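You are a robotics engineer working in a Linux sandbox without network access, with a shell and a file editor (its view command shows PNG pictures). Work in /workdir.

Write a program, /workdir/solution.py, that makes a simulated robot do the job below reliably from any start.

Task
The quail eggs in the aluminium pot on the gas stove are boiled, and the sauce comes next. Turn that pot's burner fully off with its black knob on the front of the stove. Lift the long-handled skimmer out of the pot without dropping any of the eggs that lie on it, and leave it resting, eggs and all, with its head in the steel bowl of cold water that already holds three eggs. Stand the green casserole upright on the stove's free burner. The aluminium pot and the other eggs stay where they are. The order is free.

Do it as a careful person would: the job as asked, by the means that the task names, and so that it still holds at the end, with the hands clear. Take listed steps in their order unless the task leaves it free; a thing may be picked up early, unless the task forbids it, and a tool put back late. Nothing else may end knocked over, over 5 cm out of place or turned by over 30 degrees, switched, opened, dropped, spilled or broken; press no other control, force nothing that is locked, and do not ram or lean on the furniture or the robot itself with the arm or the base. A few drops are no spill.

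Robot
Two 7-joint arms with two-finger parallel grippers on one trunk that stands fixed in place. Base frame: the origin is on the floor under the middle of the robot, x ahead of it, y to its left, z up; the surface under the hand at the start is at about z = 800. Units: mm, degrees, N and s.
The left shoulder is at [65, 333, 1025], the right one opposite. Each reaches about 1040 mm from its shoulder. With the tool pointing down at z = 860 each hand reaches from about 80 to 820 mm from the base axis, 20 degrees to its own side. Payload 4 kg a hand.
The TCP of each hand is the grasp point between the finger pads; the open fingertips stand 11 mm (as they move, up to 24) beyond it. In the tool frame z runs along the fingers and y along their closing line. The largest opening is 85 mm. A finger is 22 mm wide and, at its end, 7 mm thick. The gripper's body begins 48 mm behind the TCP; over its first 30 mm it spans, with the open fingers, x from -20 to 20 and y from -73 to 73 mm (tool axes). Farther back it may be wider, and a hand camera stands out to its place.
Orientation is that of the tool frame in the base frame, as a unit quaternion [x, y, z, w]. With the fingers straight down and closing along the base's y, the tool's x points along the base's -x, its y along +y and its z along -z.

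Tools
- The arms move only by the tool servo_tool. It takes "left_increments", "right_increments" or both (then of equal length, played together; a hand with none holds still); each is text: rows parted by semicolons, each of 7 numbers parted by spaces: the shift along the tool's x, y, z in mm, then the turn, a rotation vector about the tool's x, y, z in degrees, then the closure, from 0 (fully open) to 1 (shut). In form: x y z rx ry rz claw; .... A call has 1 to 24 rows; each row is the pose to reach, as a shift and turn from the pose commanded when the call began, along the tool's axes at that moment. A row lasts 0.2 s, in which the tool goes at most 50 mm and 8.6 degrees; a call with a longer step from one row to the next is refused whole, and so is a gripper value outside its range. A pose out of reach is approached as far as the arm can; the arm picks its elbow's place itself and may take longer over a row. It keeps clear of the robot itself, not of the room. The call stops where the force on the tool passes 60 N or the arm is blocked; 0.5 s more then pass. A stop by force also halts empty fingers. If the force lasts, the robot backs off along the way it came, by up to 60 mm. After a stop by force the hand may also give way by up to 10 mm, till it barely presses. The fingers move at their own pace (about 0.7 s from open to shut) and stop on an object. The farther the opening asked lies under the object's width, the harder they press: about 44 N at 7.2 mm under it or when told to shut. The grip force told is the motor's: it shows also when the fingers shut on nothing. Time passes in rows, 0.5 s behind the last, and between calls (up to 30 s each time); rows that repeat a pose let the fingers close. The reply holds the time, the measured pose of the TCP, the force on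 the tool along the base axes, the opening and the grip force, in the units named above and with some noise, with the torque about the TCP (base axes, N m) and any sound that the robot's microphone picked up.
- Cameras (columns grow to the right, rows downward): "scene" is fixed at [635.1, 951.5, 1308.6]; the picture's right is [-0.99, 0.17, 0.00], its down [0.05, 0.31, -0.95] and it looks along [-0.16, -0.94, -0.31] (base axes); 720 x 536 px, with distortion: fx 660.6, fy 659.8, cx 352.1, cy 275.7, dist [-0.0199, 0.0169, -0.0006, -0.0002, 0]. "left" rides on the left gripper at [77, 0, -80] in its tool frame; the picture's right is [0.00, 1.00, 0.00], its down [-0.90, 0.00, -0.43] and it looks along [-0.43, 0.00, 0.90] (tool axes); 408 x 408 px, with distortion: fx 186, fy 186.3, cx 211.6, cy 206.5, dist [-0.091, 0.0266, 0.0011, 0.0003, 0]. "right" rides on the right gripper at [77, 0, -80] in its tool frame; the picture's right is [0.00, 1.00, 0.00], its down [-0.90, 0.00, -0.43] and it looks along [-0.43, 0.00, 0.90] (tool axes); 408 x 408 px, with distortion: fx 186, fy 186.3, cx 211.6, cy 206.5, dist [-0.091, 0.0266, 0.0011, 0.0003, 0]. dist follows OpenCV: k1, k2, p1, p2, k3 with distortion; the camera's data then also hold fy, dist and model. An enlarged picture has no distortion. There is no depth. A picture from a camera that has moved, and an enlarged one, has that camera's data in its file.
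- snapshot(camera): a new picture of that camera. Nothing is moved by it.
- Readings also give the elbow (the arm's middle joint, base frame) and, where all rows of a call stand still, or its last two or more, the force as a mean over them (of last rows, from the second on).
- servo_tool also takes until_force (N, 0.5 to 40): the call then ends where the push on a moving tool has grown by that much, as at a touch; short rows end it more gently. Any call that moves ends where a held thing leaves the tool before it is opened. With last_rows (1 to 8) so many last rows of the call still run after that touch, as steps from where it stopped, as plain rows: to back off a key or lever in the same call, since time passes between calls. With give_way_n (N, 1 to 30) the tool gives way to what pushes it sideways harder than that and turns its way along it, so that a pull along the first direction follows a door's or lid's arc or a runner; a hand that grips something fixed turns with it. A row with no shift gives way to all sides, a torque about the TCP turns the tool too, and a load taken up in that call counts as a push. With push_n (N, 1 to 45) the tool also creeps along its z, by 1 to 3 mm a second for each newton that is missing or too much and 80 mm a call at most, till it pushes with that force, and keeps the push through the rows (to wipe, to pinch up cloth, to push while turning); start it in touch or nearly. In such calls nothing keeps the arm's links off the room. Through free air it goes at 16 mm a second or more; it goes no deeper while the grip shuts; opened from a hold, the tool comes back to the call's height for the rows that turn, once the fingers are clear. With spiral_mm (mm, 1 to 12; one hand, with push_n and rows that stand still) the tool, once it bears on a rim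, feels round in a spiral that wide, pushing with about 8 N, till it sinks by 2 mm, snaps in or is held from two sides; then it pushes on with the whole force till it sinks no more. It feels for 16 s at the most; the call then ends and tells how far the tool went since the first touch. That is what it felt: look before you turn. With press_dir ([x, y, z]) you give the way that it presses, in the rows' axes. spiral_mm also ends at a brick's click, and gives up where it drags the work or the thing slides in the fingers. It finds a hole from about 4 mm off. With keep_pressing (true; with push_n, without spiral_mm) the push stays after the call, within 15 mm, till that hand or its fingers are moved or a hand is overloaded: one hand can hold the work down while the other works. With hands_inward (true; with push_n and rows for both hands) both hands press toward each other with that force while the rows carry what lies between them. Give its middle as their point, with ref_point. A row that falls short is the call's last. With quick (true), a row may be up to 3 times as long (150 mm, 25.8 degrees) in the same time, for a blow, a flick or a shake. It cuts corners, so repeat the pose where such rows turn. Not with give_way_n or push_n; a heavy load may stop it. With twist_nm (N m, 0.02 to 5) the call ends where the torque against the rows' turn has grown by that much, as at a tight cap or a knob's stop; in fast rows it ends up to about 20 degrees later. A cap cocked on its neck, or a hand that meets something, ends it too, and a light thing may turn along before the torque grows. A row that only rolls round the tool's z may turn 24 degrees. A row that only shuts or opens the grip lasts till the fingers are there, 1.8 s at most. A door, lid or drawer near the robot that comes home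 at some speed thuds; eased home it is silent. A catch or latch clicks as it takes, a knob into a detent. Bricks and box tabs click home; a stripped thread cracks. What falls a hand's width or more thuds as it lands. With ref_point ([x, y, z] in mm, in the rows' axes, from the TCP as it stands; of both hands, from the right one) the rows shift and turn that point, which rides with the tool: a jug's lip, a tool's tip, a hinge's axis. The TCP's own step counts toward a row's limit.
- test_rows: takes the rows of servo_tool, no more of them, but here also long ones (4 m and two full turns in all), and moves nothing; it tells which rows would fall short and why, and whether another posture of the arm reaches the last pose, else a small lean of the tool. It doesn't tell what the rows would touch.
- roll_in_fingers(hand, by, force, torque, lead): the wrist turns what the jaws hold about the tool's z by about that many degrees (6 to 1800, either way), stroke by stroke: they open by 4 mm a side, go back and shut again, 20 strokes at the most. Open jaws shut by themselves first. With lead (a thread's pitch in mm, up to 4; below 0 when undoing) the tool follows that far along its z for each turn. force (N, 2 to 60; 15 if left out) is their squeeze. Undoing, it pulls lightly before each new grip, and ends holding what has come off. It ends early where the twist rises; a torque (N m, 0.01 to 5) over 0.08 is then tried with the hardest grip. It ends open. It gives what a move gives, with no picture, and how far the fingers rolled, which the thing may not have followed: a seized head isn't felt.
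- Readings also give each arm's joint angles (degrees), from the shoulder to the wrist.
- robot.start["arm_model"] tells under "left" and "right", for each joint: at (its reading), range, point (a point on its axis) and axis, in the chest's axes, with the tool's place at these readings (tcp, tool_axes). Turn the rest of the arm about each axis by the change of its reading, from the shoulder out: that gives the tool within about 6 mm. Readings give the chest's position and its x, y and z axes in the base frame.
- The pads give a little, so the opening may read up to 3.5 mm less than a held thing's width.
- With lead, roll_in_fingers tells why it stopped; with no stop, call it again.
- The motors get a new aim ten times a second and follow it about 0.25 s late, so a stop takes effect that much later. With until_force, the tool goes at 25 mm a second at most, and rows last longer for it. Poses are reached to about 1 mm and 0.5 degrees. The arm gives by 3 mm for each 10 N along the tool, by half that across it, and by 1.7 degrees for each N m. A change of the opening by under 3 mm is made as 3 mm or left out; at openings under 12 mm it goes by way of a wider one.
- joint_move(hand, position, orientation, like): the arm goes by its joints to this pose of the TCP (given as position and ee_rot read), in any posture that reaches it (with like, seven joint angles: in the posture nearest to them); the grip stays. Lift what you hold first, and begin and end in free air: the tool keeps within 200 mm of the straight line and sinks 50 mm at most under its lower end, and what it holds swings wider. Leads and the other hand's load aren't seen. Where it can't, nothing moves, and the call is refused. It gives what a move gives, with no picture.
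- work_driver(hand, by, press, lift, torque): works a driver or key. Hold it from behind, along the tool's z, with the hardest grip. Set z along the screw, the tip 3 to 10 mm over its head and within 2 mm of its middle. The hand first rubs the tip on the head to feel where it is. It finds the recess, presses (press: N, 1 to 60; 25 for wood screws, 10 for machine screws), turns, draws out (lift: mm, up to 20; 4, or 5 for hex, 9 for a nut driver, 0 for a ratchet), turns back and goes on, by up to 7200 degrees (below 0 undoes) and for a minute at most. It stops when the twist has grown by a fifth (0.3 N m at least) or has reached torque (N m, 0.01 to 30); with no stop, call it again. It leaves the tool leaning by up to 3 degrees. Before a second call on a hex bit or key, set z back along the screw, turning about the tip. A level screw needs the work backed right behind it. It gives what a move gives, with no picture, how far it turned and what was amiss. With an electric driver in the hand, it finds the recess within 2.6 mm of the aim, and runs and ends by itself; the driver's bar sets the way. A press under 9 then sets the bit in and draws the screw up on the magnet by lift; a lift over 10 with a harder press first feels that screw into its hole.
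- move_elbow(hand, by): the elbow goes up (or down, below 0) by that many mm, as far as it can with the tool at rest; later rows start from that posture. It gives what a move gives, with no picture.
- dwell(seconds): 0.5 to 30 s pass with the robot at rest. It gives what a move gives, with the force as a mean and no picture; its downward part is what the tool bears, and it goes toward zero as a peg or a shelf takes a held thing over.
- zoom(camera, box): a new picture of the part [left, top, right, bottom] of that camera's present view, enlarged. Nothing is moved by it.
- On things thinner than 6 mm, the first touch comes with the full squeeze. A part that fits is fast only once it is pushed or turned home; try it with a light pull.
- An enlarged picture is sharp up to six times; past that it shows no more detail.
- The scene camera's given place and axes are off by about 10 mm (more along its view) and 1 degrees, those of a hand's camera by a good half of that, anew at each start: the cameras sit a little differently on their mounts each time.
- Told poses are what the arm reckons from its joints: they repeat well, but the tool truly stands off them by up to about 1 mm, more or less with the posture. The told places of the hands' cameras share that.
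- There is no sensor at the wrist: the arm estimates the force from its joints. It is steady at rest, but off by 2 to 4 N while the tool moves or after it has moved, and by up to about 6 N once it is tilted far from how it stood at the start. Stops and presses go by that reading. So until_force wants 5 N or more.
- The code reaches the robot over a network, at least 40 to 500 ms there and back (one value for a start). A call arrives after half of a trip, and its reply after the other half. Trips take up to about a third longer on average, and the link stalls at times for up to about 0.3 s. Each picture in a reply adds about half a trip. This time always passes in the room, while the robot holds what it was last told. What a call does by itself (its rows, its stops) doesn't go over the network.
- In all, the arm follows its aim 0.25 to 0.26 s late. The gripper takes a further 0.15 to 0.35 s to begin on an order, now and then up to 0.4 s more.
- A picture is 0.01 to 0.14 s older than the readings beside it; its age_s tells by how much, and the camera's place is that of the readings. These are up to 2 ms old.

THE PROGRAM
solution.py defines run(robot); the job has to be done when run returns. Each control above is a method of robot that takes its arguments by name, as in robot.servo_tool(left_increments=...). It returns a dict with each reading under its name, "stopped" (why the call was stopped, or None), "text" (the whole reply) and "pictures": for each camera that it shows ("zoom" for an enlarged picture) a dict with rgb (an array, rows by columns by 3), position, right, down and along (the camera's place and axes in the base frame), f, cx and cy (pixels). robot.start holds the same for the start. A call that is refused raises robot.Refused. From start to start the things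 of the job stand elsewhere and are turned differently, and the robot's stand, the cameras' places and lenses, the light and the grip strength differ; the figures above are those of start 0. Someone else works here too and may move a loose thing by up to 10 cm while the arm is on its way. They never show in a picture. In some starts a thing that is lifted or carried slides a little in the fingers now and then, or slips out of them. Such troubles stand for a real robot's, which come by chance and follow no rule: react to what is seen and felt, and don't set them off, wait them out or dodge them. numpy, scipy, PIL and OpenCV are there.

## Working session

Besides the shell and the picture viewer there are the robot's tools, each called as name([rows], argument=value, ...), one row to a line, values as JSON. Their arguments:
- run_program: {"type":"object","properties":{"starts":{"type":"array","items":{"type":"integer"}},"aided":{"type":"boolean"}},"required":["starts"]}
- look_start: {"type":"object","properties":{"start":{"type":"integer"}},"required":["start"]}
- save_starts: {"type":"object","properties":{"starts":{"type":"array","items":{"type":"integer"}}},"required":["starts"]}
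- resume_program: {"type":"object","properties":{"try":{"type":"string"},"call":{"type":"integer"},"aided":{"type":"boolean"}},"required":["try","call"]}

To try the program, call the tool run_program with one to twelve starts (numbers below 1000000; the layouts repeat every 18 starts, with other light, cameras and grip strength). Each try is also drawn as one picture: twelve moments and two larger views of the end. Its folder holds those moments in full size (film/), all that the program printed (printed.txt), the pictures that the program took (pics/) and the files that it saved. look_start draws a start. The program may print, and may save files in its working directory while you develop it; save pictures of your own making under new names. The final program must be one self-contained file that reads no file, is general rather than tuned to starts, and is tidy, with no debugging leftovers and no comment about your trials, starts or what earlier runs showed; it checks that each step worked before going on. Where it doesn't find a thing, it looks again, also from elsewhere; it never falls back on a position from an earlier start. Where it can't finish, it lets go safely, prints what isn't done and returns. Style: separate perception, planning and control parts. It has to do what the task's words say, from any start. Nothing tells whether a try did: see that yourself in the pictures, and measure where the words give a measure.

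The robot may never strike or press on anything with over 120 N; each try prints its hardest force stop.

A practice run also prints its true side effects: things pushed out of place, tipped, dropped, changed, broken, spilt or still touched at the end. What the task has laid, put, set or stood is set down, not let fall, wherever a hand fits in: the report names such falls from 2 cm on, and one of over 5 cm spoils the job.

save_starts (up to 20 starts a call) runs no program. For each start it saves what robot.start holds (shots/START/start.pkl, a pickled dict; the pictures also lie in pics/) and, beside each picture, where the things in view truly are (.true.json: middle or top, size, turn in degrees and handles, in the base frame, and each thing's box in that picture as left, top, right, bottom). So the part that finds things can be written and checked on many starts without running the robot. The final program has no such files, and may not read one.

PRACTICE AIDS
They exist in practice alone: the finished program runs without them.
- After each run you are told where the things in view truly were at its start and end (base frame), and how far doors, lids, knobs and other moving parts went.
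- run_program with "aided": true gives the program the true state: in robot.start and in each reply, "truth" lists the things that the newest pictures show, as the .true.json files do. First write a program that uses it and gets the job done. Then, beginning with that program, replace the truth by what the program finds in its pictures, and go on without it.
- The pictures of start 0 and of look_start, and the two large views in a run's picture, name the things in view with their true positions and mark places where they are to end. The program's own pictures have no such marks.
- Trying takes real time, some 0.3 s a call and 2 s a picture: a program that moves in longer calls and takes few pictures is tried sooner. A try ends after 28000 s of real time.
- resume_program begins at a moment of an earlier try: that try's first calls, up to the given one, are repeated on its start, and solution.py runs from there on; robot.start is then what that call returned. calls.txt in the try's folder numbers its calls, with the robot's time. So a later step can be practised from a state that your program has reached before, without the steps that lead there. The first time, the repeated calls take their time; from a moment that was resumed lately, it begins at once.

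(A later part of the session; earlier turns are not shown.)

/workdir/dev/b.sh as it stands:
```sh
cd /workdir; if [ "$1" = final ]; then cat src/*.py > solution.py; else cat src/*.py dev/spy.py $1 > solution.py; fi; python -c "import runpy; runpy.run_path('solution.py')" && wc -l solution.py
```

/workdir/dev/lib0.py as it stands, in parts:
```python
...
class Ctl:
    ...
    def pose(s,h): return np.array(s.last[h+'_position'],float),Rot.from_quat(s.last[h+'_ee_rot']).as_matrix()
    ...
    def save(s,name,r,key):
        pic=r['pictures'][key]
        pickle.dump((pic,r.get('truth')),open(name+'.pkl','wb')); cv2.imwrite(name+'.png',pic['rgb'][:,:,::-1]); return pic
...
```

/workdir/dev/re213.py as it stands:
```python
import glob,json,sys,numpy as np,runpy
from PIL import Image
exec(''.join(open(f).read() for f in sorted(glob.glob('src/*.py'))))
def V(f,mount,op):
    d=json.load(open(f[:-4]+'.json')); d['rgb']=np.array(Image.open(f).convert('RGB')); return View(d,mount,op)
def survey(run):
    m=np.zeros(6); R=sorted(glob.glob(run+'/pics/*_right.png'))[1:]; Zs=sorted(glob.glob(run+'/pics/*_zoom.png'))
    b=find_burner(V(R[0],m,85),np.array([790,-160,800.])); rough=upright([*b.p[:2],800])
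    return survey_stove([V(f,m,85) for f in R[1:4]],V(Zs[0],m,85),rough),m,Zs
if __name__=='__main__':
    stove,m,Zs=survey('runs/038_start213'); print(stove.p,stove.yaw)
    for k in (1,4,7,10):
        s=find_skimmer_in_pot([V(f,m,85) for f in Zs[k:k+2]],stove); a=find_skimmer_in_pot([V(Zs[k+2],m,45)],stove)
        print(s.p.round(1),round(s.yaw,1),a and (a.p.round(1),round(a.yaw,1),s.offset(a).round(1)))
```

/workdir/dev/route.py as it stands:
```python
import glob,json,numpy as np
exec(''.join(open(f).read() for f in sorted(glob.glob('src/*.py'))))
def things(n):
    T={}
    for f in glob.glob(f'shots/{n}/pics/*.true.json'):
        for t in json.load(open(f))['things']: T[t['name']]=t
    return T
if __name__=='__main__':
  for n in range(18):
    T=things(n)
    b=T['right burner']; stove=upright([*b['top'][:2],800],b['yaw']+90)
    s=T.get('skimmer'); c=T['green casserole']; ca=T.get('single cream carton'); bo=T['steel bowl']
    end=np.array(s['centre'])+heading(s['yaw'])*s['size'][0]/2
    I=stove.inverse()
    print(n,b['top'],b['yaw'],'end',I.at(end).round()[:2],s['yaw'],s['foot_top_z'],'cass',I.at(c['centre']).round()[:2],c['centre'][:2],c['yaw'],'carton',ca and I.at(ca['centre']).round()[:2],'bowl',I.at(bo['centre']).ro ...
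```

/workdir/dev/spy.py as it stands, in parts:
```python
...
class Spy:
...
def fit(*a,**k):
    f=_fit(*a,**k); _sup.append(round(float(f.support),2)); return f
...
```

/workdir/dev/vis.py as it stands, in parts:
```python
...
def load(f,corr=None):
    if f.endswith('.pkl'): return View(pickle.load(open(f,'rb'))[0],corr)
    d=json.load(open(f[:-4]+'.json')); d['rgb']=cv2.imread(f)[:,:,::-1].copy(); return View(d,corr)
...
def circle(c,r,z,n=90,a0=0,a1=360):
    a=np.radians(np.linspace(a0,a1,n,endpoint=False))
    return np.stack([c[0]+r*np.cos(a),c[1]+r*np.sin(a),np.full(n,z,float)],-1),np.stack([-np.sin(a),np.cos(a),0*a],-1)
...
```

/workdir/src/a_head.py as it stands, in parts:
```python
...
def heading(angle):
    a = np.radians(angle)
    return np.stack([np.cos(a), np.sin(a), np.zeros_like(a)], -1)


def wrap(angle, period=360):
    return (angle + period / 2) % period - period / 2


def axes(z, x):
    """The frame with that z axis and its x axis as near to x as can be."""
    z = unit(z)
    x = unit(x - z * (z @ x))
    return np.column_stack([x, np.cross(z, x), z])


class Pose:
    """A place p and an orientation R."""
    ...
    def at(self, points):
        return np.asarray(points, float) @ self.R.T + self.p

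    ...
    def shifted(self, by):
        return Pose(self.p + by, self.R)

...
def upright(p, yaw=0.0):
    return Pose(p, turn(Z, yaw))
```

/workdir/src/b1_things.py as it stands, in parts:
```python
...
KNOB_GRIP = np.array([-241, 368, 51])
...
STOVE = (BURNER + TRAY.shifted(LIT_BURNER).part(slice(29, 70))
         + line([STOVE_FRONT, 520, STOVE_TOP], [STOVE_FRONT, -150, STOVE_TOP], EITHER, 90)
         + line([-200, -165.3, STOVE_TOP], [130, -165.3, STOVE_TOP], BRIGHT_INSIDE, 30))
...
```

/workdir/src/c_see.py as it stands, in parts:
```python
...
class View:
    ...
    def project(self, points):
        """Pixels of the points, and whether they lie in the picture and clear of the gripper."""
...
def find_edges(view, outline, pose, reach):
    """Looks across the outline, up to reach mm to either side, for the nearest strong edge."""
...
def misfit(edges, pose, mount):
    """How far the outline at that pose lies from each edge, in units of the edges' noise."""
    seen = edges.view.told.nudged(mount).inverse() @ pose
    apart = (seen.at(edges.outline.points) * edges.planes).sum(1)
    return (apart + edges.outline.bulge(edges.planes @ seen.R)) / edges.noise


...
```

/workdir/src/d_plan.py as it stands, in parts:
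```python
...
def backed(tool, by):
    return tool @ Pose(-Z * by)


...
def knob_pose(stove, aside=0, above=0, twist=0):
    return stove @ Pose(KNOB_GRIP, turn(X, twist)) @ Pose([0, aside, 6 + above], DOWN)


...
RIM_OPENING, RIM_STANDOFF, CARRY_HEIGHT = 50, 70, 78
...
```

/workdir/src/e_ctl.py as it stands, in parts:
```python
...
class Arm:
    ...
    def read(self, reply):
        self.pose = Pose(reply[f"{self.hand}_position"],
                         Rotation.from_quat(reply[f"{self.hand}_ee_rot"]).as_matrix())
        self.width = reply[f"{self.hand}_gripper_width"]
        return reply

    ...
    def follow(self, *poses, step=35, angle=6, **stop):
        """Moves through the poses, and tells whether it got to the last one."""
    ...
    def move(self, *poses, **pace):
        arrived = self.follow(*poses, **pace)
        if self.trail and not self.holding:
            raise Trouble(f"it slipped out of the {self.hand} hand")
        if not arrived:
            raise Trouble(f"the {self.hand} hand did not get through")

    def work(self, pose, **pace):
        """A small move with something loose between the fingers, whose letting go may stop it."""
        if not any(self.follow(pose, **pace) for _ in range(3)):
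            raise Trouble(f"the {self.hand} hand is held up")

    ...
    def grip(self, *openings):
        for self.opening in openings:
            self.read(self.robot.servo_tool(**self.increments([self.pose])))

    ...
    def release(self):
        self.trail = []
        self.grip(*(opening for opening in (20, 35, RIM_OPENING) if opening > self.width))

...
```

resume_program(try="runs/043_start148813", call=40, aided=true)

```text
start 148813: the program ran to its end; ended at 102 s after 27 calls; force stops 0; side effects: cream tipped; cream was pushed out of place; picture: runs/044_start148813/film.png
truly, at the start (base frame, mm): left burner knob middle [539.0, 200.0, 851.0], turned to 100.0 degrees (shut 0.0, open 160.0); skimmer middle [735.0, 113.0, 1042.0], turned -121.0 degrees; steel bowl middle [348.0, 197.0, 843.0], turned 123.0 degrees; green casserole middle [318.0, -358.0, 865.0], turned -81.0 degrees; right burner top [765.0, -168.0, 928.0], turned -90.0 degrees; right burner knob middle [539.0, -168.0, 851.0], turned to 0.0 degrees (shut 0.0, open 160.0); lid middle [510.0, -400.0, 931.0], turned -100.0 degrees; single cream carton middle [510.0, -400.0, 866.0], turned -100.0 degrees
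truly, at the end (base frame, mm): left burner knob middle [540.0, 200.0, 851.0], turned to 0.0 degrees (shut 0.0, open 160.0); skimmer middle [735.0, 113.0, 1042.0], turned -121.0 degrees; steel bowl middle [348.0, 197.0, 843.0], turned 123.0 degrees; green casserole middle [444.0, -297.0, 865.0], turned -78.0 degrees; right burner top [766.0, -168.0, 928.0], turned -90.0 degrees; right burner knob middle [540.0, -168.0, 851.0], turned to 0.0 degrees (shut 0.0, open 160.0); single cream carton middle [590.0, -457.0, 828.0], turned 169.0 degrees; lid middle [653.0, -473.0, 827.0], turned 169.0 degrees; wooden spatula middle [710.0, -400.0, 806.0], turned -2.0 degrees; burner cap middle [765.0, -168.0, 908.0], turned -90.0 degrees; pan support middle [773.0, -178.0, 910.0], turned -54.0 degrees
truly, parts that move: left burner knob turns from 0 (shut) to 160 (open) degrees: 100 at the start, -0 to 100 on the way, 0 at the end; right burner knob turns from 0 (shut) to 160 (open) degrees: 0 at the start, 0 to 0 on the way, 0 at the end
[[-0.26, 0.88, -0.39], [0.97, 0.24, -0.1], [0.0, -0.41, -0.91]]
open [420.3, -332.0, 896.8] w 50.4 g 0.1 F [1.1, -1.7, 0.5] M [0.4, 0.13, -0.01] [([318.0, -358.0, 865.0], -81.0, 0, [800.0, 931.0])]
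shut [419.8, -331.9, 896.7] w 7.6 g 19.6 F [-1.6, -1.0, 0.0] M [0.45, -0.29, -0.04] [([318.0, -363.0, 866.0], -78.0, 0, [800.0, 932.0])]
+15 True [421.4, -332.3, 912.1] w 9.7 g 19.5 F [0.0, -0.9, -4.7] M [0.42, -0.58, -0.13] [([322.0, -364.0, 871.0], -78.0, 5, [796.0, 947.0])]
+40 True [419.7, -331.6, 936.7] w 10.3 g 20.4 F [-0.4, -1.0, -5.8] M [0.36, -0.78, -0.11] [([325.0, -365.0, 879.0], -75.0, 12, [788.0, 969.0])]
+60 True [419.4, -332.2, 956.6] w 7.1 g 19.9 F [-0.1, -1.4, -4.6] M [0.37, -0.61, -0.03] [([327.0, -363.0, 882.0], -75.0, 16, [783.0, 982.0])]
+80 True [421.0, -331.9, 976.2] w 6.4 g 19.4 F [-1.8, -0.7, -5.1] M [0.35, -0.58, -0.01] [([332.0, -360.0, 887.0], -76.0, 21, [779.0, 994.0])]
+100 True [419.8, -331.9, 997.3] w 8.5 g 19.3 F [-1.7, -1.7, -4.4] M [0.42, -0.71, -0.05] [([343.0, -355.0, 894.0], -76.0, 30, [773.0, 1015.0])]
+130 True [419.1, -332.0, 1027.7] w 3.9 g 17.0 F [-0.7, -1.4, -2.9] M [0.18, -0.18, -0.03] [([355.0, -349.0, 899.0], -75.0, 40, [764.0, 1035.0])]
+170 False [420.3, -331.2, 1054.7] w 0.0 g 16.5 F [0.3, -2.5, 2.7] M [0.41, 0.03, -0.16] [([444.0, -296.0, 870.0], -78.0, 0, [804.0, 935.0])]
```

```bash
cd /workdir && python3 - <<'EOF'
import glob,re,collections
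d=collections.defaultdict(list)
for f in sorted(glob.glob('runs/*/dbg.txt')):
    st=int(f.split('start')[1].split('/')[0])
    for l in open(f):
        m=re.match(r'\d+ servo ([lr]) .* w ([\d.]+) (\d+) J',l)
        if m and m.group(1)=='r' and 3<float(m.group(2))<16 and int(m.group(3))>8: d[st].append((float(m.group(2)),int(m.group(3))))
import numpy as np
print(sorted((int(np.median([g for w,g in v])),k) for k,v in d.items()))
EOF
grep -n "servo r" runs/035_start54/dbg.txt | sed -n 14,26p | cut -c1-150; python3 - <<'EOF'
import pickle
s=pickle.load(open('/workdir/shots/0/start.pkl','rb')); print(s.keys())
EOF
```

```text
[(20, 148813), (21, 41), (24, 47), (24, 52), (24, 63), (25, 54), (27, 16), (27, 36), (27, 39), (27, 50), (28, 38), (28, 43), (28, 45), (28, 58), (29, 5), (29, 51), (31, 48), (31, 49), (32, 3), (33, 2), (34, 42), (34, 56), (35, 14), (36, 53), (36, 61), (36, 117), (37, 46), (38, 11), (40, 40), (41, 44), (42, 37), (43, 0), (44, 9), (44, 65), (45, 68)]
74:47 servo r t 96.1 [451.0, -104.9, 894.4] F [-0.6, 2.1, 1.5] w 50.0 0 J [28, 41, 14, 81, -23, 80, 63] 12 
75:48 servo r t 97.9 [451.6, -104.9, 894.5] F [-1.2, 1.7, 1.9] w 7.1 25 J [28, 41, 14, 82, -23, 79, 63]  
77:49 servo r t 100.6 [450.7, -106.2, 934.9] F [0.9, 2.9, -8.6] w 12.0 25 J [27, 39, 14, 78, -22, 86, 62]  
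79:50 servo r t 103.7 [404.9, -160.9, 1101.3] F [-0.6, 1.1, -9.1] w 11.5 25 J [26, 14, 24, 86, -27, 93, 29]  
83:52 servo r t 109.4 [637.5, -228.2, 1102.5] F [0.3, 4.1, -7.5] w 11.5 25 J [42, 24, 48, 76, -20, 63, -85]  
85:53 servo r t 111.7 [660.7, -170.1, 1064.5] F [2.7, 0.9, -8.4] w 11.5 25 J [45, 31, 46, 74, -21, 59, -91]  
87:54 servo r t 115.5 [658.3, -170.0, 1025.1] F [2.6, 1.4, -5.4] w 7.6 25 J [45, 32, 45, 81, -22, 52, -90] 6 STOP stopped in row 16 (right hand): the 
89:55 servo r t 117.6 [659.4, -170.0, 1024.2] F [0.6, 1.7, -0.9] w 20.4 0 J [45, 32, 44, 80, -22, 53, -90]  
91:56 servo r t 118.7 [659.4, -170.0, 1024.1] F [0.6, 2.0, -0.8] w 35.3 0 J [45, 32, 44, 80, -22, 53, -90]  
92:57 servo r t 119.9 [659.4, -170.0, 1024.2] F [0.8, 1.9, -0.8] w 50.4 0 J [45, 32, 44, 80, -22, 53, -90]  
93:58 servo r t 122.4 [613.4, -169.4, 1124.9] F [2.1, 3.1, -0.1] w 50.4 0 J [51, 23, 48, 74, -15, 66, -96]  
96:60 servo r t 125.5 [588.7, -169.7, 1178.9] F [1.4, 2.6, 0.3] w 50.4 0 J [53, 20, 49, 69, -11, 74, -98]  
97:61 servo r t 126.3 [588.7, -169.7, 1179.2] F [1.0, 2.4, 0.2] w 50.4 0 J [53, 20, 49, 69, -12, 74, -98]  
dict_keys(['stopped', 'text', 't', 'left_position', 'left_ee_rot', 'left_force', 'left_moment', 'left_gripper_width', 'left_grasp_force', 'left_joint angles', 'left_elbow', 'right_position', 'right_ee_rot', 'right_force', 'right_moment', 'right_gripper_width', 'right_grasp_force', 'right_joint angles', 'right_elbow', 'chest position', 'chest axes', 'pictures', 'arm_model'])
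```

```bash
cd /workdir && cat > dev/probe_slip.tpl <<'EOF'

def run(robot):
    global _log
    _log=open('dbg.txt','w'); r=Spy(robot)
    rep=robot.dwell(seconds=0.5)
    a=Arm.__new__(Arm); a.robot,a.hand,a.trail,a.mount=r,'right',[],np.zeros(6); a.read(rep); a.opening=RIM_OPENING
    def cas():
        t=robot.snapshot(camera='scene').get('truth',[]); return [x for x in t if 'casserole' in x['name']][0]
    def tell():
        c=cas(); d=robot.dwell(seconds=0.5)
        return 'w%.1f F%.0f t%d z%d'%(d['right_gripper_width'],d['right_force'][2],c['tilt'],c['centre'][2])
    for off,rad,z,slope in VARIANTS:
        c=cas(); place=np.array([*c['centre'][:2],800]); side=c['yaw']+off; side=SIDE+wrap(side-SIDE,180); out=heading(side)
        g=Pose(place+out*rad+Z*z,axes(-out*slope-Z,np.cross(Z,out)))
        a.opening=RIM_OPENING; a.follow(backed(g,70)); ok=a.follow(g,step=6,until_force=12)
        a.grip(0); a.trail=[a.pose]; res=['%s w%.1f'%(ok,a.width)]
        for h in LIFTS:
            a.follow(g.shifted(Z*h),step=6); res.append('+%d '%h+tell())
            if not a.holding or cas()['tilt']>19: break
        else:
            robot.dwell(seconds=6); res.append('later '+tell())
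        a.follow(g.shifted(Z*3),step=6); a.release(); a.follow(backed(a.pose,70),step=12)
        print((off,rad,z,slope),place[:2].tolist(),' | '.join(res))
EOF
cat > dev/ps.sh <<'EOF'
cd /workdir; (echo; echo "$1"; cat dev/probe_slip.tpl) > dev/probe_slip.py; sh dev/b.sh dev/probe_slip.py
EOF
sh dev/ps.sh "SIDE=0;LIFTS=(35,65);VARIANTS=[(90,104,88,0.45),(90,102,80,0.45),(90,100,72,0.45),(90,104,88,0.25),(90,102,80,0.25),(90,104,88,0.65),(90,107,102,0.45),(90,106,96,0.65),(90,106,96,0.25),(90,106,96,0.45)]"
```

```text
1208 solution.py
```

resume_program(try="runs/043_start148813", call=39, aided=true)

```text
start 148813: the program ran to its end; ended at 366 s after 198 calls; force stops 0; side effects: none; picture: runs/045_start148813/film.png
truly, at the start (base frame, mm): left burner knob middle [539.0, 200.0, 851.0], turned to 100.0 degrees (shut 0.0, open 160.0); skimmer middle [735.0, 113.0, 1042.0], turned -121.0 degrees; steel bowl middle [348.0, 197.0, 843.0], turned 123.0 degrees; green casserole middle [318.0, -358.0, 865.0], turned -81.0 degrees; right burner top [765.0, -168.0, 928.0], turned -90.0 degrees; right burner knob middle [539.0, -168.0, 851.0], turned to 0.0 degrees (shut 0.0, open 160.0); lid middle [510.0, -400.0, 931.0], turned -100.0 degrees; single cream carton middle [510.0, -400.0, 866.0], turned -100.0 degrees
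truly, at the end (base frame, mm): left burner knob middle [539.0, 200.0, 851.0], turned to 0.0 degrees (shut 0.0, open 160.0); skimmer middle [735.0, 113.0, 1042.0], turned -121.0 degrees; steel bowl middle [348.0, 197.0, 843.0], turned 123.0 degrees; green casserole middle [308.0, -366.0, 865.0], turned -41.0 degrees; right burner top [765.0, -168.0, 928.0], turned -90.0 degrees; lid middle [510.0, -400.0, 931.0], turned -100.0 degrees; single cream carton middle [510.0, -400.0, 866.0], turned -100.0 degrees; right burner knob middle [539.0, -168.0, 851.0], turned to 0.0 degrees (shut 0.0, open 160.0); wooden spatula middle [710.0, -400.0, 806.0], turned -2.0 degrees; burner cap middle [765.0, -168.0, 908.0], turned -90.0 degrees; pan support middle [772.0, -178.0, 910.0], turned -54.0 degrees
truly, parts that move: left burner knob turns from 0 (shut) to 160 (open) degrees: 100 at the start, -0 to 100 on the way, 0 at the end; right burner knob turns from 0 (shut) to 160 (open) degrees: 0 at the start, 0 to 0 on the way, 0 at the end
(90, 104, 88, 0.45) [318.0, -358.0] True w8.1 | +35 w14.7 F-7 t10 z882 | +65 w14.7 F-6 t10 z910 | later w14.7 F-6 t11 z910
(90, 102, 80, 0.45) [318.0, -357.0] True w9.7 | +35 w11.3 F-8 t1 z899 | +65 w11.3 F-7 t1 z927 | later w11.3 F-7 t1 z927
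(90, 100, 72, 0.45) [319.0, -358.0] True w8.7 | +35 w14.7 F-6 t2 z898 | +65 w14.7 F-6 t4 z923 | later w14.7 F-6 t4 z923
(90, 104, 88, 0.25) [318.0, -358.0] True w6.4 | +35 w9.9 F-5 t12 z879 | +65 w14.0 F-8 t19 z896 | later w14.0 F-8 t19 z896
(90, 102, 80, 0.25) [318.0, -358.0] True w5.5 | +35 w9.2 F-7 t9 z884 | +65 w9.2 F-7 t9 z915 | later w9.7 F-7 t9 z915
(90, 104, 88, 0.65) [321.0, -356.0] True w13.1 | +35 w16.3 F-7 t4 z893 | +65 w16.8 F-7 t5 z922 | later w16.8 F-7 t5 z922
(90, 107, 102, 0.45) [319.0, -358.0] True w6.0 | +35 w9.9 F-6 t12 z878 | +65 w5.5 F-5 t18 z884 | later w5.5 F-5 t18 z884
(90, 106, 96, 0.65) [313.0, -359.0] True w9.2 | +35 w10.3 F-5 t8 z875 | +65 w7.1 F-3 t15 z881 | later w7.1 F-3 t15 z881
(90, 106, 96, 0.25) [306.0, -367.0] True w7.1 | +35 w8.1 F-4 t12 z879 | +65 w11.5 F-8 t20 z895
(90, 106, 96, 0.45) [308.0, -366.0] True w7.1 | +35 w12.0 F-7 t12 z878 | +65 w12.9 F-7 t12 z909 | later w12.9 F-7 t12 z909
```

```bash
cd /workdir && python3 - <<'EOF'
s=open('dev/probe_slip.tpl').read()
s=s.replace("robot.dwell(seconds=6); res.append('later '+tell())","a.follow(*[g.shifted(Z*k) for k in (100,55,100,55,100,55,100,65)],step=49); res.append('shaken '+tell())")
open('dev/probe_slip.tpl','w').write(s)
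EOF
sh dev/ps.sh "SIDE=0;LIFTS=(60,);VARIANTS=[(90,102,80,0.45),(90,103,84,0.45),(90,101,76,0.45),(90,100,72,0.45),(90,99,68,0.45),(90,101,78,0.35),(90,101,78,0.55),(90,97,78,0.45),(90,106,78,0.45),(65,101,78,0.45),(48,101,78,0.45),(48,103,84,0.45),(48,100,72,0.45),(115,101,78,0.45),(90,101,78,0.45)]"
```

```text
1208 solution.py
```

resume_program(try="runs/043_start148813", call=39, aided=true)

```text
start 148813: the program ran to its end; ended at 430 s after 241 calls; force stops 0; side effects: none; picture: runs/046_start148813/film.png
truly, at the start (base frame, mm): left burner knob middle [539.0, 200.0, 851.0], turned to 100.0 degrees (shut 0.0, open 160.0); skimmer middle [735.0, 113.0, 1042.0], turned -121.0 degrees; steel bowl middle [348.0, 197.0, 843.0], turned 123.0 degrees; green casserole middle [318.0, -358.0, 865.0], turned -81.0 degrees; right burner top [765.0, -168.0, 928.0], turned -90.0 degrees; right burner knob middle [539.0, -168.0, 851.0], turned to 0.0 degrees (shut 0.0, open 160.0); lid middle [510.0, -400.0, 931.0], turned -100.0 degrees; single cream carton middle [510.0, -400.0, 866.0], turned -100.0 degrees
truly, at the end (base frame, mm): left burner knob middle [539.0, 200.0, 851.0], turned to 0.0 degrees (shut 0.0, open 160.0); skimmer middle [735.0, 113.0, 1042.0], turned -121.0 degrees; steel bowl middle [348.0, 197.0, 843.0], turned 123.0 degrees; green casserole middle [312.0, -348.0, 865.0], turned -86.0 degrees; right burner top [765.0, -168.0, 928.0], turned -90.0 degrees; lid middle [510.0, -400.0, 931.0], turned -100.0 degrees; single cream carton middle [510.0, -400.0, 866.0], turned -100.0 degrees; right burner knob middle [539.0, -168.0, 851.0], turned to 0.0 degrees (shut 0.0, open 160.0); wooden spatula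 middle [710.0, -400.0, 806.0], turned -2.0 degrees; burner cap middle [765.0, -168.0, 908.0], turned -90.0 degrees; pan support middle [772.0, -178.0, 910.0], turned -54.0 degrees
truly, parts that move: left burner knob turns from 0 (shut) to 160 (open) degrees: 100 at the start, 0 to 100 on the way, 0 at the end; right burner knob turns from 0 (shut) to 160 (open) degrees: 0 at the start, 0 to 0 on the way, 0 at the end
(90, 102, 80, 0.45) [318.0, -358.0] True w8.7 | +60 w11.3 F-6 t1 z924 | shaken w16.3 F-8 t11 z907
(90, 103, 84, 0.45) [318.0, -358.0] True w8.7 | +60 w16.1 F-6 t10 z907 | shaken w3.2 F-2 t10 z877
(90, 101, 76, 0.45) [309.0, -359.0] True w9.2 | +60 w10.3 F-7 t1 z928 | shaken w13.1 F-7 t4 z917
(90, 100, 72, 0.45) [309.0, -359.0] True w9.2 | +60 w12.4 F-8 t0 z925 | shaken w14.7 F-6 t7 z909
(90, 99, 68, 0.45) [308.0, -359.0] True w8.5 | +60 w10.3 F-8 t3 z931 | shaken w15.6 F-7 t7 z912
(90, 101, 78, 0.35) [307.0, -359.0] True w6.0 | +60 w10.3 F-6 t4 z919 | shaken w12.4 F-6 t8 z912
(90, 101, 78, 0.55) [307.0, -360.0] True w12.4 | +60 w13.1 F-6 t2 z930 | shaken w14.0 F-4 t1 z925
(90, 97, 78, 0.45) [306.0, -359.0] True w9.7 | +60 w10.3 F-6 t1 z929 | shaken w13.6 F-5 t5 z920
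(90, 106, 78, 0.45) [302.0, -360.0] True w8.5 | +60 w11.3 F-8 t1 z925 | shaken w12.4 F-7 t4 z918
(65, 101, 78, 0.45) [308.0, -360.0] False w5.5 | +60 w3.7 F1 t7 z873 | shaken w3.2 F0 t9 z875
(48, 101, 78, 0.45) [307.0, -352.0] True w9.2 | +60 w11.5 F-7 t0 z926 | shaken w12.0 F-8 t3 z919
(48, 103, 84, 0.45) [310.0, -347.0] True w8.5 | +60 w15.2 F-8 t8 z911 | shaken w11.5 F-8 t4 z921
(48, 100, 72, 0.45) [309.0, -347.0] True w8.7 | +60 w10.3 F-8 t3 z933 | shaken w17.7 F-6 t8 z910
(115, 101, 78, 0.45) [311.0, -343.0] True w9.9 | +60 w12.4 F-6 t2 z923 | shaken w12.0 F-7 t3 z920
(90, 101, 78, 0.45) [313.0, -350.0] True w9.2 | +60 w11.3 F-6 t0 z925 | shaken w14.0 F-7 t8 z912
```

```bash
cd /workdir && grep -n -B3 -A3 "STOP" runs/046_start148813/dbg.txt | cut -c1-330 | head -30; grep -c STOP runs/046_start148813/dbg.txt; grep " 12 " runs/046_start148813/dbg.txt | grep "w 5[01]" | cut -c1-90 | head -20
```

```text
142-89 servo r t 282.4 [407.4, -343.8, 883.6] F [0.4, -1.5, 1.0] w 50.4 0 J [9, 35, 12, 97, -2, 73, 103]  
143-90 servo r t 284.2 [434.5, -339.4, 944.7] F [1.0, -0.9, 0.9] w 50.4 0 J [8, 33, 12, 87, -2, 85, 102]  
144-91 servo r t 285.9 [433.1, -395.0, 941.3] F [-1.2, -1.4, 1.6] w 50.4 0 J [-1, 34, 17, 86, -9, 86, 94]  
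145:92 servo r t 288.3 [421.2, -392.3, 916.4] F [-1.6, -2.2, 6.5] w 49.9 0 J [0, 33, 18, 92, -10, 80, 95] 12 STOP stopped in row 7 (right hand): the force on the tool changed by as much as was asked; the commanded pose now lies on the row's line, as far along as the tool got
146-      # single cream carton [[510.0, -400.0, 867.0], -100.0, 0]
147-93 servo r t 289.9 [421.1, -392.5, 915.9] F [-0.9, -2.7, 4.6] w 5.5 20 J [0, 35, 18, 90, -9, 82, 95]  
148-      # green casserole [[313.0, -355.0, 865.0], -84.0, 0]
1
32 servo r t 149.6 [407.8, -343.0, 872.5] F [-0.5, -1.4, 1.4] w 50.4 0 J [10, 35, 14, 98, 
42 servo r t 172.5 [405.8, -343.8, 867.7] F [0.3, -0.5, 2.8] w 50.4 0 J [10, 36, 14, 99, -
132 servo r t 385.4 [402.7, -302.7, 878.0] F [0.4, -1.6, 0.0] w 50.4 0 J [13, 34, 4, 99, 4
142 servo r t 410.5 [413.5, -343.4, 878.4] F [0.6, -1.8, 0.5] w 50.4 0 J [6, 36, 9, 96, -2
```

```bash
cd /workdir && sed -n 36,54p runs/043_start512007/calls.txt | tr '\n' ';'; echo; sed -n 17,36p runs/043_start412/calls.txt | tr '\n' ';'; python3 - <<'EOF'
import glob
from PIL import Image
Z=sorted(glob.glob('/workdir/runs/043_start512007/pics/*_right.png'))[7:13]
print(Z)
W=Image.new('RGB',(1224,816))
for i,f in enumerate(Z): W.paste(Image.open(f),(i%3*408,i//3*408))
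W.save('/workdir/dev/m2.jpg',quality=90)
EOF
```

```text
36 59.6 s snapshot;37 66.3 s test_rows;38 71.0 s servo_tool;39 71.1 s snapshot;40 76.3 s servo_tool;41 77.7 s servo_tool;42 79.9 s servo_tool;43 83.6 s servo_tool;44 83.7 s snapshot;45 89.7 s servo_tool;46 92.3 s servo_tool;47 93.8 s servo_tool;48 94.6 s servo_tool;49 95.3 s joint_move;50 96.1 s servo_tool;51 97.0 s servo_tool;52 98.4 s servo_tool;53 100.0 s servo_tool;54 102.7 s servo_tool;
17 28.4 s servo_tool;18 28.5 s snapshot;19 29.3 s snapshot;20 32.1 s servo_tool;21 35.5 s servo_tool;22 36.7 s servo_tool;23 38.7 s servo_tool;24 40.7 s servo_tool;25 43.1 s joint_move;26 44.5 s servo_tool;27 46.5 s servo_tool;28 47.9 s servo_tool;29 52.6 s joint_move;30 53.5 s servo_tool;31 58.3 s servo_tool;32 61.6 s servo_tool;33 61.8 s snapshot;34 62.6 s snapshot;35 66.2 s servo_tool;36 69.5 s servo_tool;['/workdir/runs/043_start512007/pics/044_right.png', '/workdir/runs/043_start512007/pics/048_right.png', '/workdir/runs/043_start512007/pics/055_right.png', '/workdir/runs/043_start512007/pics/083_right.png', '/workdir/runs/043_start512007/pics/086_right.png', '/workdir/runs/043_start512007/pics/089_right.png']
```

View /workdir/dev/m2.jpg

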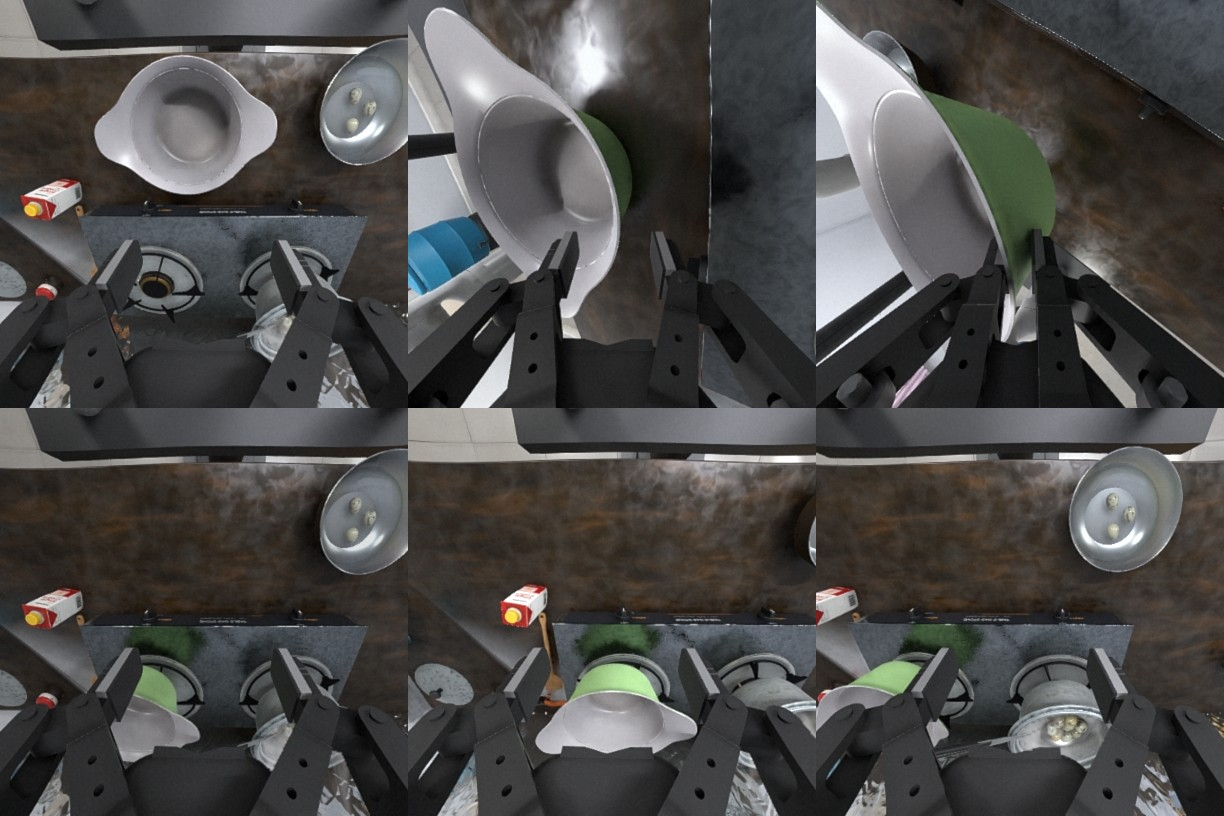

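```bash
cd /workdir && cat > solution.py <<'EOF'
def run(robot):
    s=robot.start
    print('STOPPED',s['stopped'])
    for h in ('left','right'): print(h,[s[h+k] for k in ('_position','_ee_rot','_force','_gripper_width','_grasp_force','_joint angles')])
    t=robot.snapshot(camera='scene').get('truth',[])+robot.snapshot(camera='right').get('truth',[])
    print({x['name']:(x.get('centre'),x.get('yaw'),x.get('tilt'),x.get('now')) for x in t if x['name'] in('green casserole','left burner knob')})
EOF
```

```text
(no output)
```

resume_program(try="runs/043_start512007", call=46, aided=true)

```text
start 512007: the program ran to its end; ended at 92 s after 2 calls; force stops 0; side effects: casserole is still touched; picture: runs/047_start512007/film.png
truly, at the start (base frame, mm): left burner knob middle [539.0, 150.0, 851.0], turned to 100.0 degrees (shut 0.0, open 160.0); skimmer middle [735.0, 63.0, 1042.0], turned -121.0 degrees; steel bowl middle [321.0, 250.0, 843.0], turned 10.0 degrees; green casserole middle [365.0, -107.0, 865.0], turned 93.0 degrees; right burner top [765.0, -218.0, 928.0], turned -90.0 degrees; right burner knob middle [539.0, -218.0, 851.0], turned to 0.0 degrees (shut 0.0, open 160.0); lid middle [510.0, -450.0, 931.0], turned -100.0 degrees; single cream carton middle [510.0, -450.0, 866.0], turned -100.0 degrees; burner cap middle [765.0, -218.0, 908.0], turned -90.0 degrees; pan support middle [772.0, -228.0, 910.0], turned -54.0 degrees; gas stove middle [736.0, -40.0, 855.0], turned -90.0 degrees
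truly, at the end (base frame, mm): left burner knob middle [539.0, 150.0, 851.0], turned to 0.0 degrees (shut 0.0, open 160.0); skimmer middle [735.0, 63.0, 1042.0], turned -121.0 degrees; steel bowl middle [321.0, 250.0, 843.0], turned 10.0 degrees; green casserole middle [735.0, -249.0, 1006.0], turned -85.0 degrees; burner cap middle [765.0, -218.0, 908.0], turned -90.0 degrees; pan support middle [775.0, -228.0, 910.0], turned -53.0 degrees; right burner knob middle [539.0, -218.0, 851.0], turned to 0.0 degrees (shut 0.0, open 160.0); gas stove middle [736.0, -40.0, 855.0], turned -90.0 degrees; lid middle [510.0, -450.0, 931.0], turned -100.0 degrees; single cream carton middle [510.0, -450.0, 866.0], turned -100.0 degrees; wooden spatula middle [710.0, -450.0, 806.0], turned -2.0 degrees; quail egg middle [795.0, 127.0, 979.0], turned -162.0 degrees; aluminium pot middle [765.0, 150.0, 984.0], turned -90.0 degrees; quail egg middle [772.0, 146.0, 975.0], turned 122.0 degrees; quail egg middle [821.0, 142.0, 979.0], turned 115.0 degrees; quail egg middle [758.0, 172.0, 981.0], turned 59.0 degrees
truly, parts that move: left burner knob turns from 0 (shut) to 160 (open) degrees: 100 at the start, 0 to 100 on the way, 0 at the end; right burner knob turns from 0 (shut) to 160 (open) degrees: 0 at the start, 0 to 0 on the way, 0 at the end
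STOPPED None
left [[418.3, 480.6, 1181.0], [-0.423, 0.906, 0.0, -0.001], [-0.2, 0.8, -0.3], 85.3, 0.0, [-26.6, 11.3, -5.1, 69.1, 1.0, 99.7, 151.8]]
right [[648.6, -210.5, 1097.0], [-0.683, 0.695, -0.152, 0.166], [-37.5, 2.8, 38.6], 10.4, 23.6, [37.8, 24.2, 37.9, 76.4, -15.3, 58.3, -91.8]]
{'left burner knob': ([539.0, 150.0, 851.0], None, None, 0.0), 'green casserole': ([735.0, -249.0, 1006.0], -85.0, 28, None)}
```

resume_program(try="runs/043_start412", call=21, aided=true)

```text
start 412: the program ran to its end; ended at 36 s after 2 calls; force stops 0; side effects: left knob is still touched; picture: runs/048_start412/film.png
truly, at the start (base frame, mm): left burner knob middle [539.0, 200.0, 851.0], turned to 100.0 degrees (shut 0.0, open 160.0); skimmer middle [735.0, 113.0, 1042.0], turned -121.0 degrees; steel bowl middle [315.0, 22.0, 843.0], turned 55.0 degrees; green casserole middle [299.0, -312.0, 865.0], turned 92.0 degrees; right burner top [765.0, -168.0, 928.0], turned -90.0 degrees; right burner knob middle [539.0, -168.0, 851.0], turned to 0.0 degrees (shut 0.0, open 160.0); lid middle [510.0, -400.0, 931.0], turned -100.0 degrees; single cream carton middle [510.0, -400.0, 866.0], turned -100.0 degrees
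truly, at the end (base frame, mm): left burner knob middle [539.0, 200.0, 851.0], turned to 61.6 degrees (shut 0.0, open 160.0); skimmer middle [735.0, 113.0, 1042.0], turned -121.0 degrees; steel bowl middle [315.0, 22.0, 843.0], turned 55.0 degrees; green casserole middle [299.0, -312.0, 865.0], turned 92.0 degrees; pan support middle [765.0, 187.0, 910.0], turned -90.0 degrees; burner cap middle [765.0, 200.0, 908.0], turned -90.0 degrees; quail egg middle [758.0, 222.0, 981.0], turned 59.0 degrees; right burner knob middle [539.0, -168.0, 851.0], turned to -0.0 degrees (shut 0.0, open 160.0); aluminium pot middle [765.0, 200.0, 984.0], turned -90.0 degrees; quail egg middle [772.0, 196.0, 975.0], turned 122.0 degrees; quail egg middle [777.0, 247.0, 985.0], turned 59.0 degrees; quail egg middle [787.0, 220.0, 975.0], turned -60.0 degrees; gas stove middle [736.0, 10.0, 855.0], turned -90.0 degrees; top counter unit drawer middle [460.0, 5.0, 684.0], slid to 0.0 (shut 0.0, open 475.0); quail egg middle [795.0, 177.0, 979.0], turned -162.0 degrees; quail egg middle [810.0, 240.0, 980.0], turned 39.0 degrees
truly, parts that move: left burner knob turns from 0 (shut) to 160 (open) degrees: 100 at the start, 61.6 to 100 on the way, 61.6 at the end; right burner knob turns from 0 (shut) to 160 (open) degrees: 0 at the start, 0 to 0 on the way, -0 at the end; top counter unit drawer slides from 0 (shut) to 475 (open) mm: 0 at the start, 0 to 0 on the way, 0 at the end
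STOPPED stopped in row 14 (left hand): the force on the tool changed by as much as was asked; the commanded pose now lies on the row's line, as far along as the tool got
left [[530.3, 200.6, 874.9], [0.009, 1.0, -0.008, 0.004], [1.2, -1.2, 0.3], 40.1, 10.0, [3.3, 35.3, -18.0, 93.0, 12.0, 52.9, 155.7]]
right [[453.4, -54.7, 1062.5], [0.644, 0.478, 0.479, -0.356], [-1.6, -1.6, 0.3], 85.1, 0.0, [-7.9, 20.4, -7.6, 128.5, -93.5, 65.2, 147.4]]
{'left burner knob': ([539.0, 200.0, 851.0], None, None, 61.6), 'green casserole': ([299.0, -312.0, 865.0], 92.0, 0, None)}
```

```bash
cd /workdir && sh dev/b.sh final >/dev/null && cat > dev/sv.py <<'EOF'
import sys,re,pickle; sys.path.insert(0,'dev')
from re213 import *
from route import things
TR={n:things(n)['right burner']['top'] for n in range(18)}
runs=sorted(glob.glob('runs/03[78]_*')+glob.glob('runs/04[123]_*'))
if __name__=='__main__':
  E=[]
  for run in runs:
    n=int(run.split('start')[1]); stove,m,Zs=survey(run); t=upright([*TR[n%18][:2],800])
    e=stove.at(KNOB_GRIP)-t.at(KNOB_GRIP); E.append(e)
    if np.abs(e).max()>2.0: print(n,'knob err',e.round(1),'burner',(stove.p-t.p).round(1),'yaw %.2f'%stove.yaw,'mount',m.round(1),flush=True)
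  print(len(E),np.mean(E,0).round(2),np.std(E,0).round(2))
EOF
python3 dev/sv.py
```

```text
209 knob err [-3.  -1.3 -0.2] burner [-2.1 -0.7 -0.2] yaw 0.13 mount [-2.3  2.9 -8.8  1.1  0.7 -0.5]
211 knob err [-2.4 -1.4  0.4] burner [-1.9 -1.   0.4] yaw 0.08 mount [ 5.2  0.4 -1.   0.3 -0.1 -0.4]
216 knob err [2.3 2.4 0.4] burner [0.9 1.5 0.4] yaw -0.23 mount [ 5.3 -2.5  4.1  0.2 -0.3  0.2]
271828 knob err [-6.4 -2.2 -0.1] burner [-1.8  0.9 -0.1] yaw 0.72 mount [ 0.2  3.4 -0.8  0.1  0.2 -0.9]
5007 knob err [-0.2 -2.3 -0.5] burner [ 0.1 -2.1 -0.5] yaw 0.05 mount [ 0.1  0.2 -3.7  0.3 -0.1  0. ]
900017 knob err [-0.6  2.  -1.7] burner [-2.1  1.  -1.7] yaw -0.24 mount [-0.7  3.  -5.7 -0.2 -0.4 -0.1]
411 knob err [-0.9 -2.5 -0.5] burner [ 1.2 -1.1 -0.5] yaw 0.32 mount [ 1.4  2.8 -4.  -0.   0.1 -0.4]
148813 knob err [-1.  -2.6 -0.9] burner [-1.9 -3.2 -0.9] yaw -0.14 mount [ 0.3  0.8 -3.6  0.  -0.3  0.2]
412 knob err [ 5.   0.8 -2.1] burner [ 1.  -1.8 -2.1] yaw -0.61 mount [ 0.2 -0.8  4.6  0.3 -0.2  0.2]
512007 knob err [ 2.4  1.8 -2.3] burner [ 2.6  1.9 -2.3] yaw 0.02 mount [ 6.8  2.5 -1.7  0.1 -0.5  0. ]
54 [-0.43 -0.18 -0.31] [1.6  1.13 0.74]
```

```bash
cd /workdir && cat > dev/sv2.py <<'EOF'
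import sys; sys.path.insert(0,'dev')
from sv import *
W=Image.new('RGB',(1632,816))
for j,run in enumerate(['runs/043_start412','runs/037_start200'][:1]+['runs/038_start271828']):
    n=int(run.split('start')[1]); stove,m,Zs=survey(run); R=sorted(glob.glob(run+'/pics/*_right.png'))[1:]
    views=[V(f,m,85) for f in R[1:4]]+[V(Zs[0],m,85)]
    t=upright([*TR[n%18][:2],800])
    for name,p in (('est',stove),('true',t)):
        m0=m.copy(); f=fit(views,STOVE,p,[20,20,2,0,0,5],(4,2.5,2,2),calibrate=True); print(n,name,(f.pose.p-t.p).round(1),round(f.pose.yaw,2),round(f.support,3),f.mount.round(1))
    for i,v in enumerate(views):
        im=v.rgb.astype(np.uint8).copy(); e=find_edges(v,STOVE,stove,2); mf=misfit(e,stove,m)
        for u in v.project(stove.at(STOVE.points))[0]: cv2.circle(im,tuple(int(round(k)) for k in u),0,(255,0,0),-1)
        for u,k in zip(v.project(stove.at(e.outline.points))[0],mf):
            if abs(k)<1.6: cv2.circle(im,tuple(int(round(k)) for k in u),0,(0,255,0),-1)
        W.paste(Image.fromarray(im).resize((408,408)),(i*408,j*408))
W.save('dev/m.jpg',quality=95)
EOF
python3 dev/sv2.py
```

```text
412 est [ 1.4 -1.7 -2.7] -0.62 0.91 [ 0.1 -1.1  5.3  0.2 -0.2  0.2]
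412 true [ 1.  -1.8 -2.1] -0.61 0.911 [ 0.2 -0.8  4.5  0.3 -0.2  0.2]
271828 est [-1.8  0.9 -0.1] 0.72 0.899 [ 0.2  3.4 -0.7  0.1  0.2 -0.9]
271828 true [-0.7  0.8 -2. ] -0.27 0.865 [ 2.   2.5  1.4  0.1 -0.1  0. ]
```

View /workdir/dev/m.jpg

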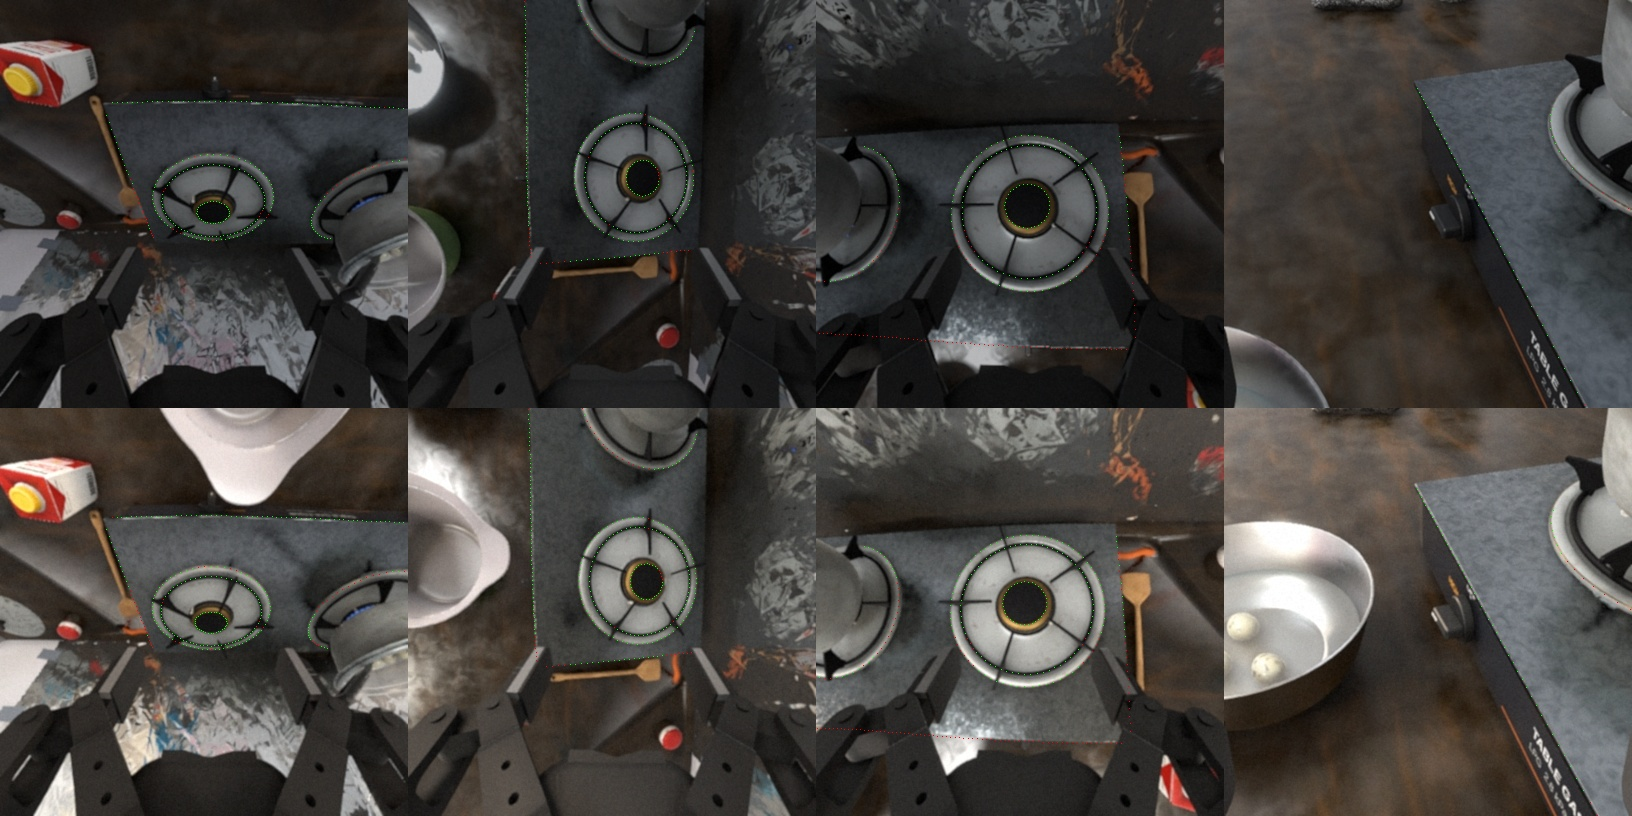

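```bash
cd /workdir && cat > dev/probe_knob.py <<'EOF'

def run(robot):
    global _log
    _log=open('dbg.txt','w'); r=Spy(robot)
    rep=robot.dwell(seconds=0.5)
    left=Arm.__new__(Arm); left.robot,left.hand,left.trail,left.mount=r,'left',[],np.zeros(6); left.read(rep); left.opening=36
    def knob():
        return [x['now'] for x in robot.snapshot(camera='right').get('truth',[]) if x['name']=='left burner knob']
    for dx in (-14,-12,-10,-8,-6,0,2,3,4,5):
        stove=upright([765+dx,-168,800]); left.opening=36
        left.move(knob_pose(stove,6,64),step=20)
        ok=left.follow(knob_pose(stove,6),step=4,until_force=14); k1=knob(); z=left.pose.p.round(1).tolist(); w=None
        if ok:
            left.opening=22; left.work(knob_pose(stove),step=2); left.grip(6)
            left.work(knob_pose(stove,twist=2),angle=1); left.work(knob_pose(stove),angle=1); w=left.width; left.grip(30)
        print(dx,ok,z,k1,w,knob())
        left.follow(backed(left.pose,64),step=12)
EOF
sh dev/b.sh dev/probe_knob.py
```

```text
1200 solution.py
```

resume_program(try="runs/043_start412", call=20, aided=true)

```text
start 412: the program ran to its end; ended at 162 s after 96 calls; force stops 0; side effects: none; picture: runs/049_start412/film.png
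truly, at the start (base frame, mm): left burner knob middle [539.0, 200.0, 851.0], turned to 100.0 degrees (shut 0.0, open 160.0); skimmer middle [735.0, 113.0, 1042.0], turned -121.0 degrees; steel bowl middle [315.0, 22.0, 843.0], turned 55.0 degrees; green casserole middle [299.0, -312.0, 865.0], turned 92.0 degrees; right burner top [765.0, -168.0, 928.0], turned -90.0 degrees; right burner knob middle [539.0, -168.0, 851.0], turned to 0.0 degrees (shut 0.0, open 160.0); lid middle [510.0, -400.0, 931.0], turned -100.0 degrees; single cream carton middle [510.0, -400.0, 866.0], turned -100.0 degrees
truly, at the end (base frame, mm): left burner knob middle [539.0, 200.0, 851.0], turned to 5.4 degrees (shut 0.0, open 160.0); skimmer middle [735.0, 113.0, 1042.0], turned -121.0 degrees; steel bowl middle [315.0, 22.0, 843.0], turned 55.0 degrees; green casserole middle [299.0, -312.0, 865.0], turned 92.0 degrees; quail egg middle [758.0, 222.0, 981.0], turned 59.0 degrees; aluminium pot middle [765.0, 200.0, 984.0], turned -90.0 degrees; burner cap middle [765.0, 200.0, 908.0], turned -90.0 degrees; pan support middle [765.0, 187.0, 910.0], turned -90.0 degrees; quail egg middle [771.0, 197.0, 975.0], turned 121.0 degrees; quail egg middle [777.0, 248.0, 985.0], turned 58.0 degrees; right burner knob middle [539.0, -168.0, 851.0], turned to 0.0 degrees (shut 0.0, open 160.0); quail egg middle [787.0, 221.0, 975.0], turned -60.0 degrees; quail egg middle [795.0, 178.0, 979.0], turned -162.0 degrees; quail egg middle [809.0, 241.0, 979.0], turned 38.0 degrees; quail egg middle [821.0, 193.0, 979.0], turned 115.0 degrees; gas stove middle [736.0, 10.0, 855.0], turned -90.0 degrees
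truly, parts that move: left burner knob turns from 0 (shut) to 160 (open) degrees: 100 at the start, -0 to 100 on the way, 5.4 at the end; right burner knob turns from 0 (shut) to 160 (open) degrees: 0 at the start, 0 to 0 on the way, 0 at the end; top counter unit drawer slides from 0 (shut) to 475 (open) mm: 0 at the start, 0 to 0 on the way, 0 at the end
-14 True [510.1, 205.9, 857.2] [100.0] 4.8 [100.0]
-12 True [512.5, 206.0, 857.0] [94.7] 6.1 [94.7]
-10 True [513.4, 206.0, 856.8] [21.1] 10.8 [0.1]
-8 True [516.0, 205.6, 856.9] [0.1] 10.8 [0.0]
-6 True [518.6, 205.4, 857.2] [0.0] 10.8 [0.0]
0 True [523.7, 205.7, 856.8] [0.0] 10.8 [0.0]
2 True [525.9, 205.8, 856.7] [0.0] 10.8 [0.0]
3 True [527.3, 206.0, 857.2] [0.0] 10.8 [0.0]
4 True [528.6, 206.1, 857.3] [-0.0] 10.8 [-0.0]
5 False [530.3, 201.2, 882.7] [3.7] None [3.7]
```

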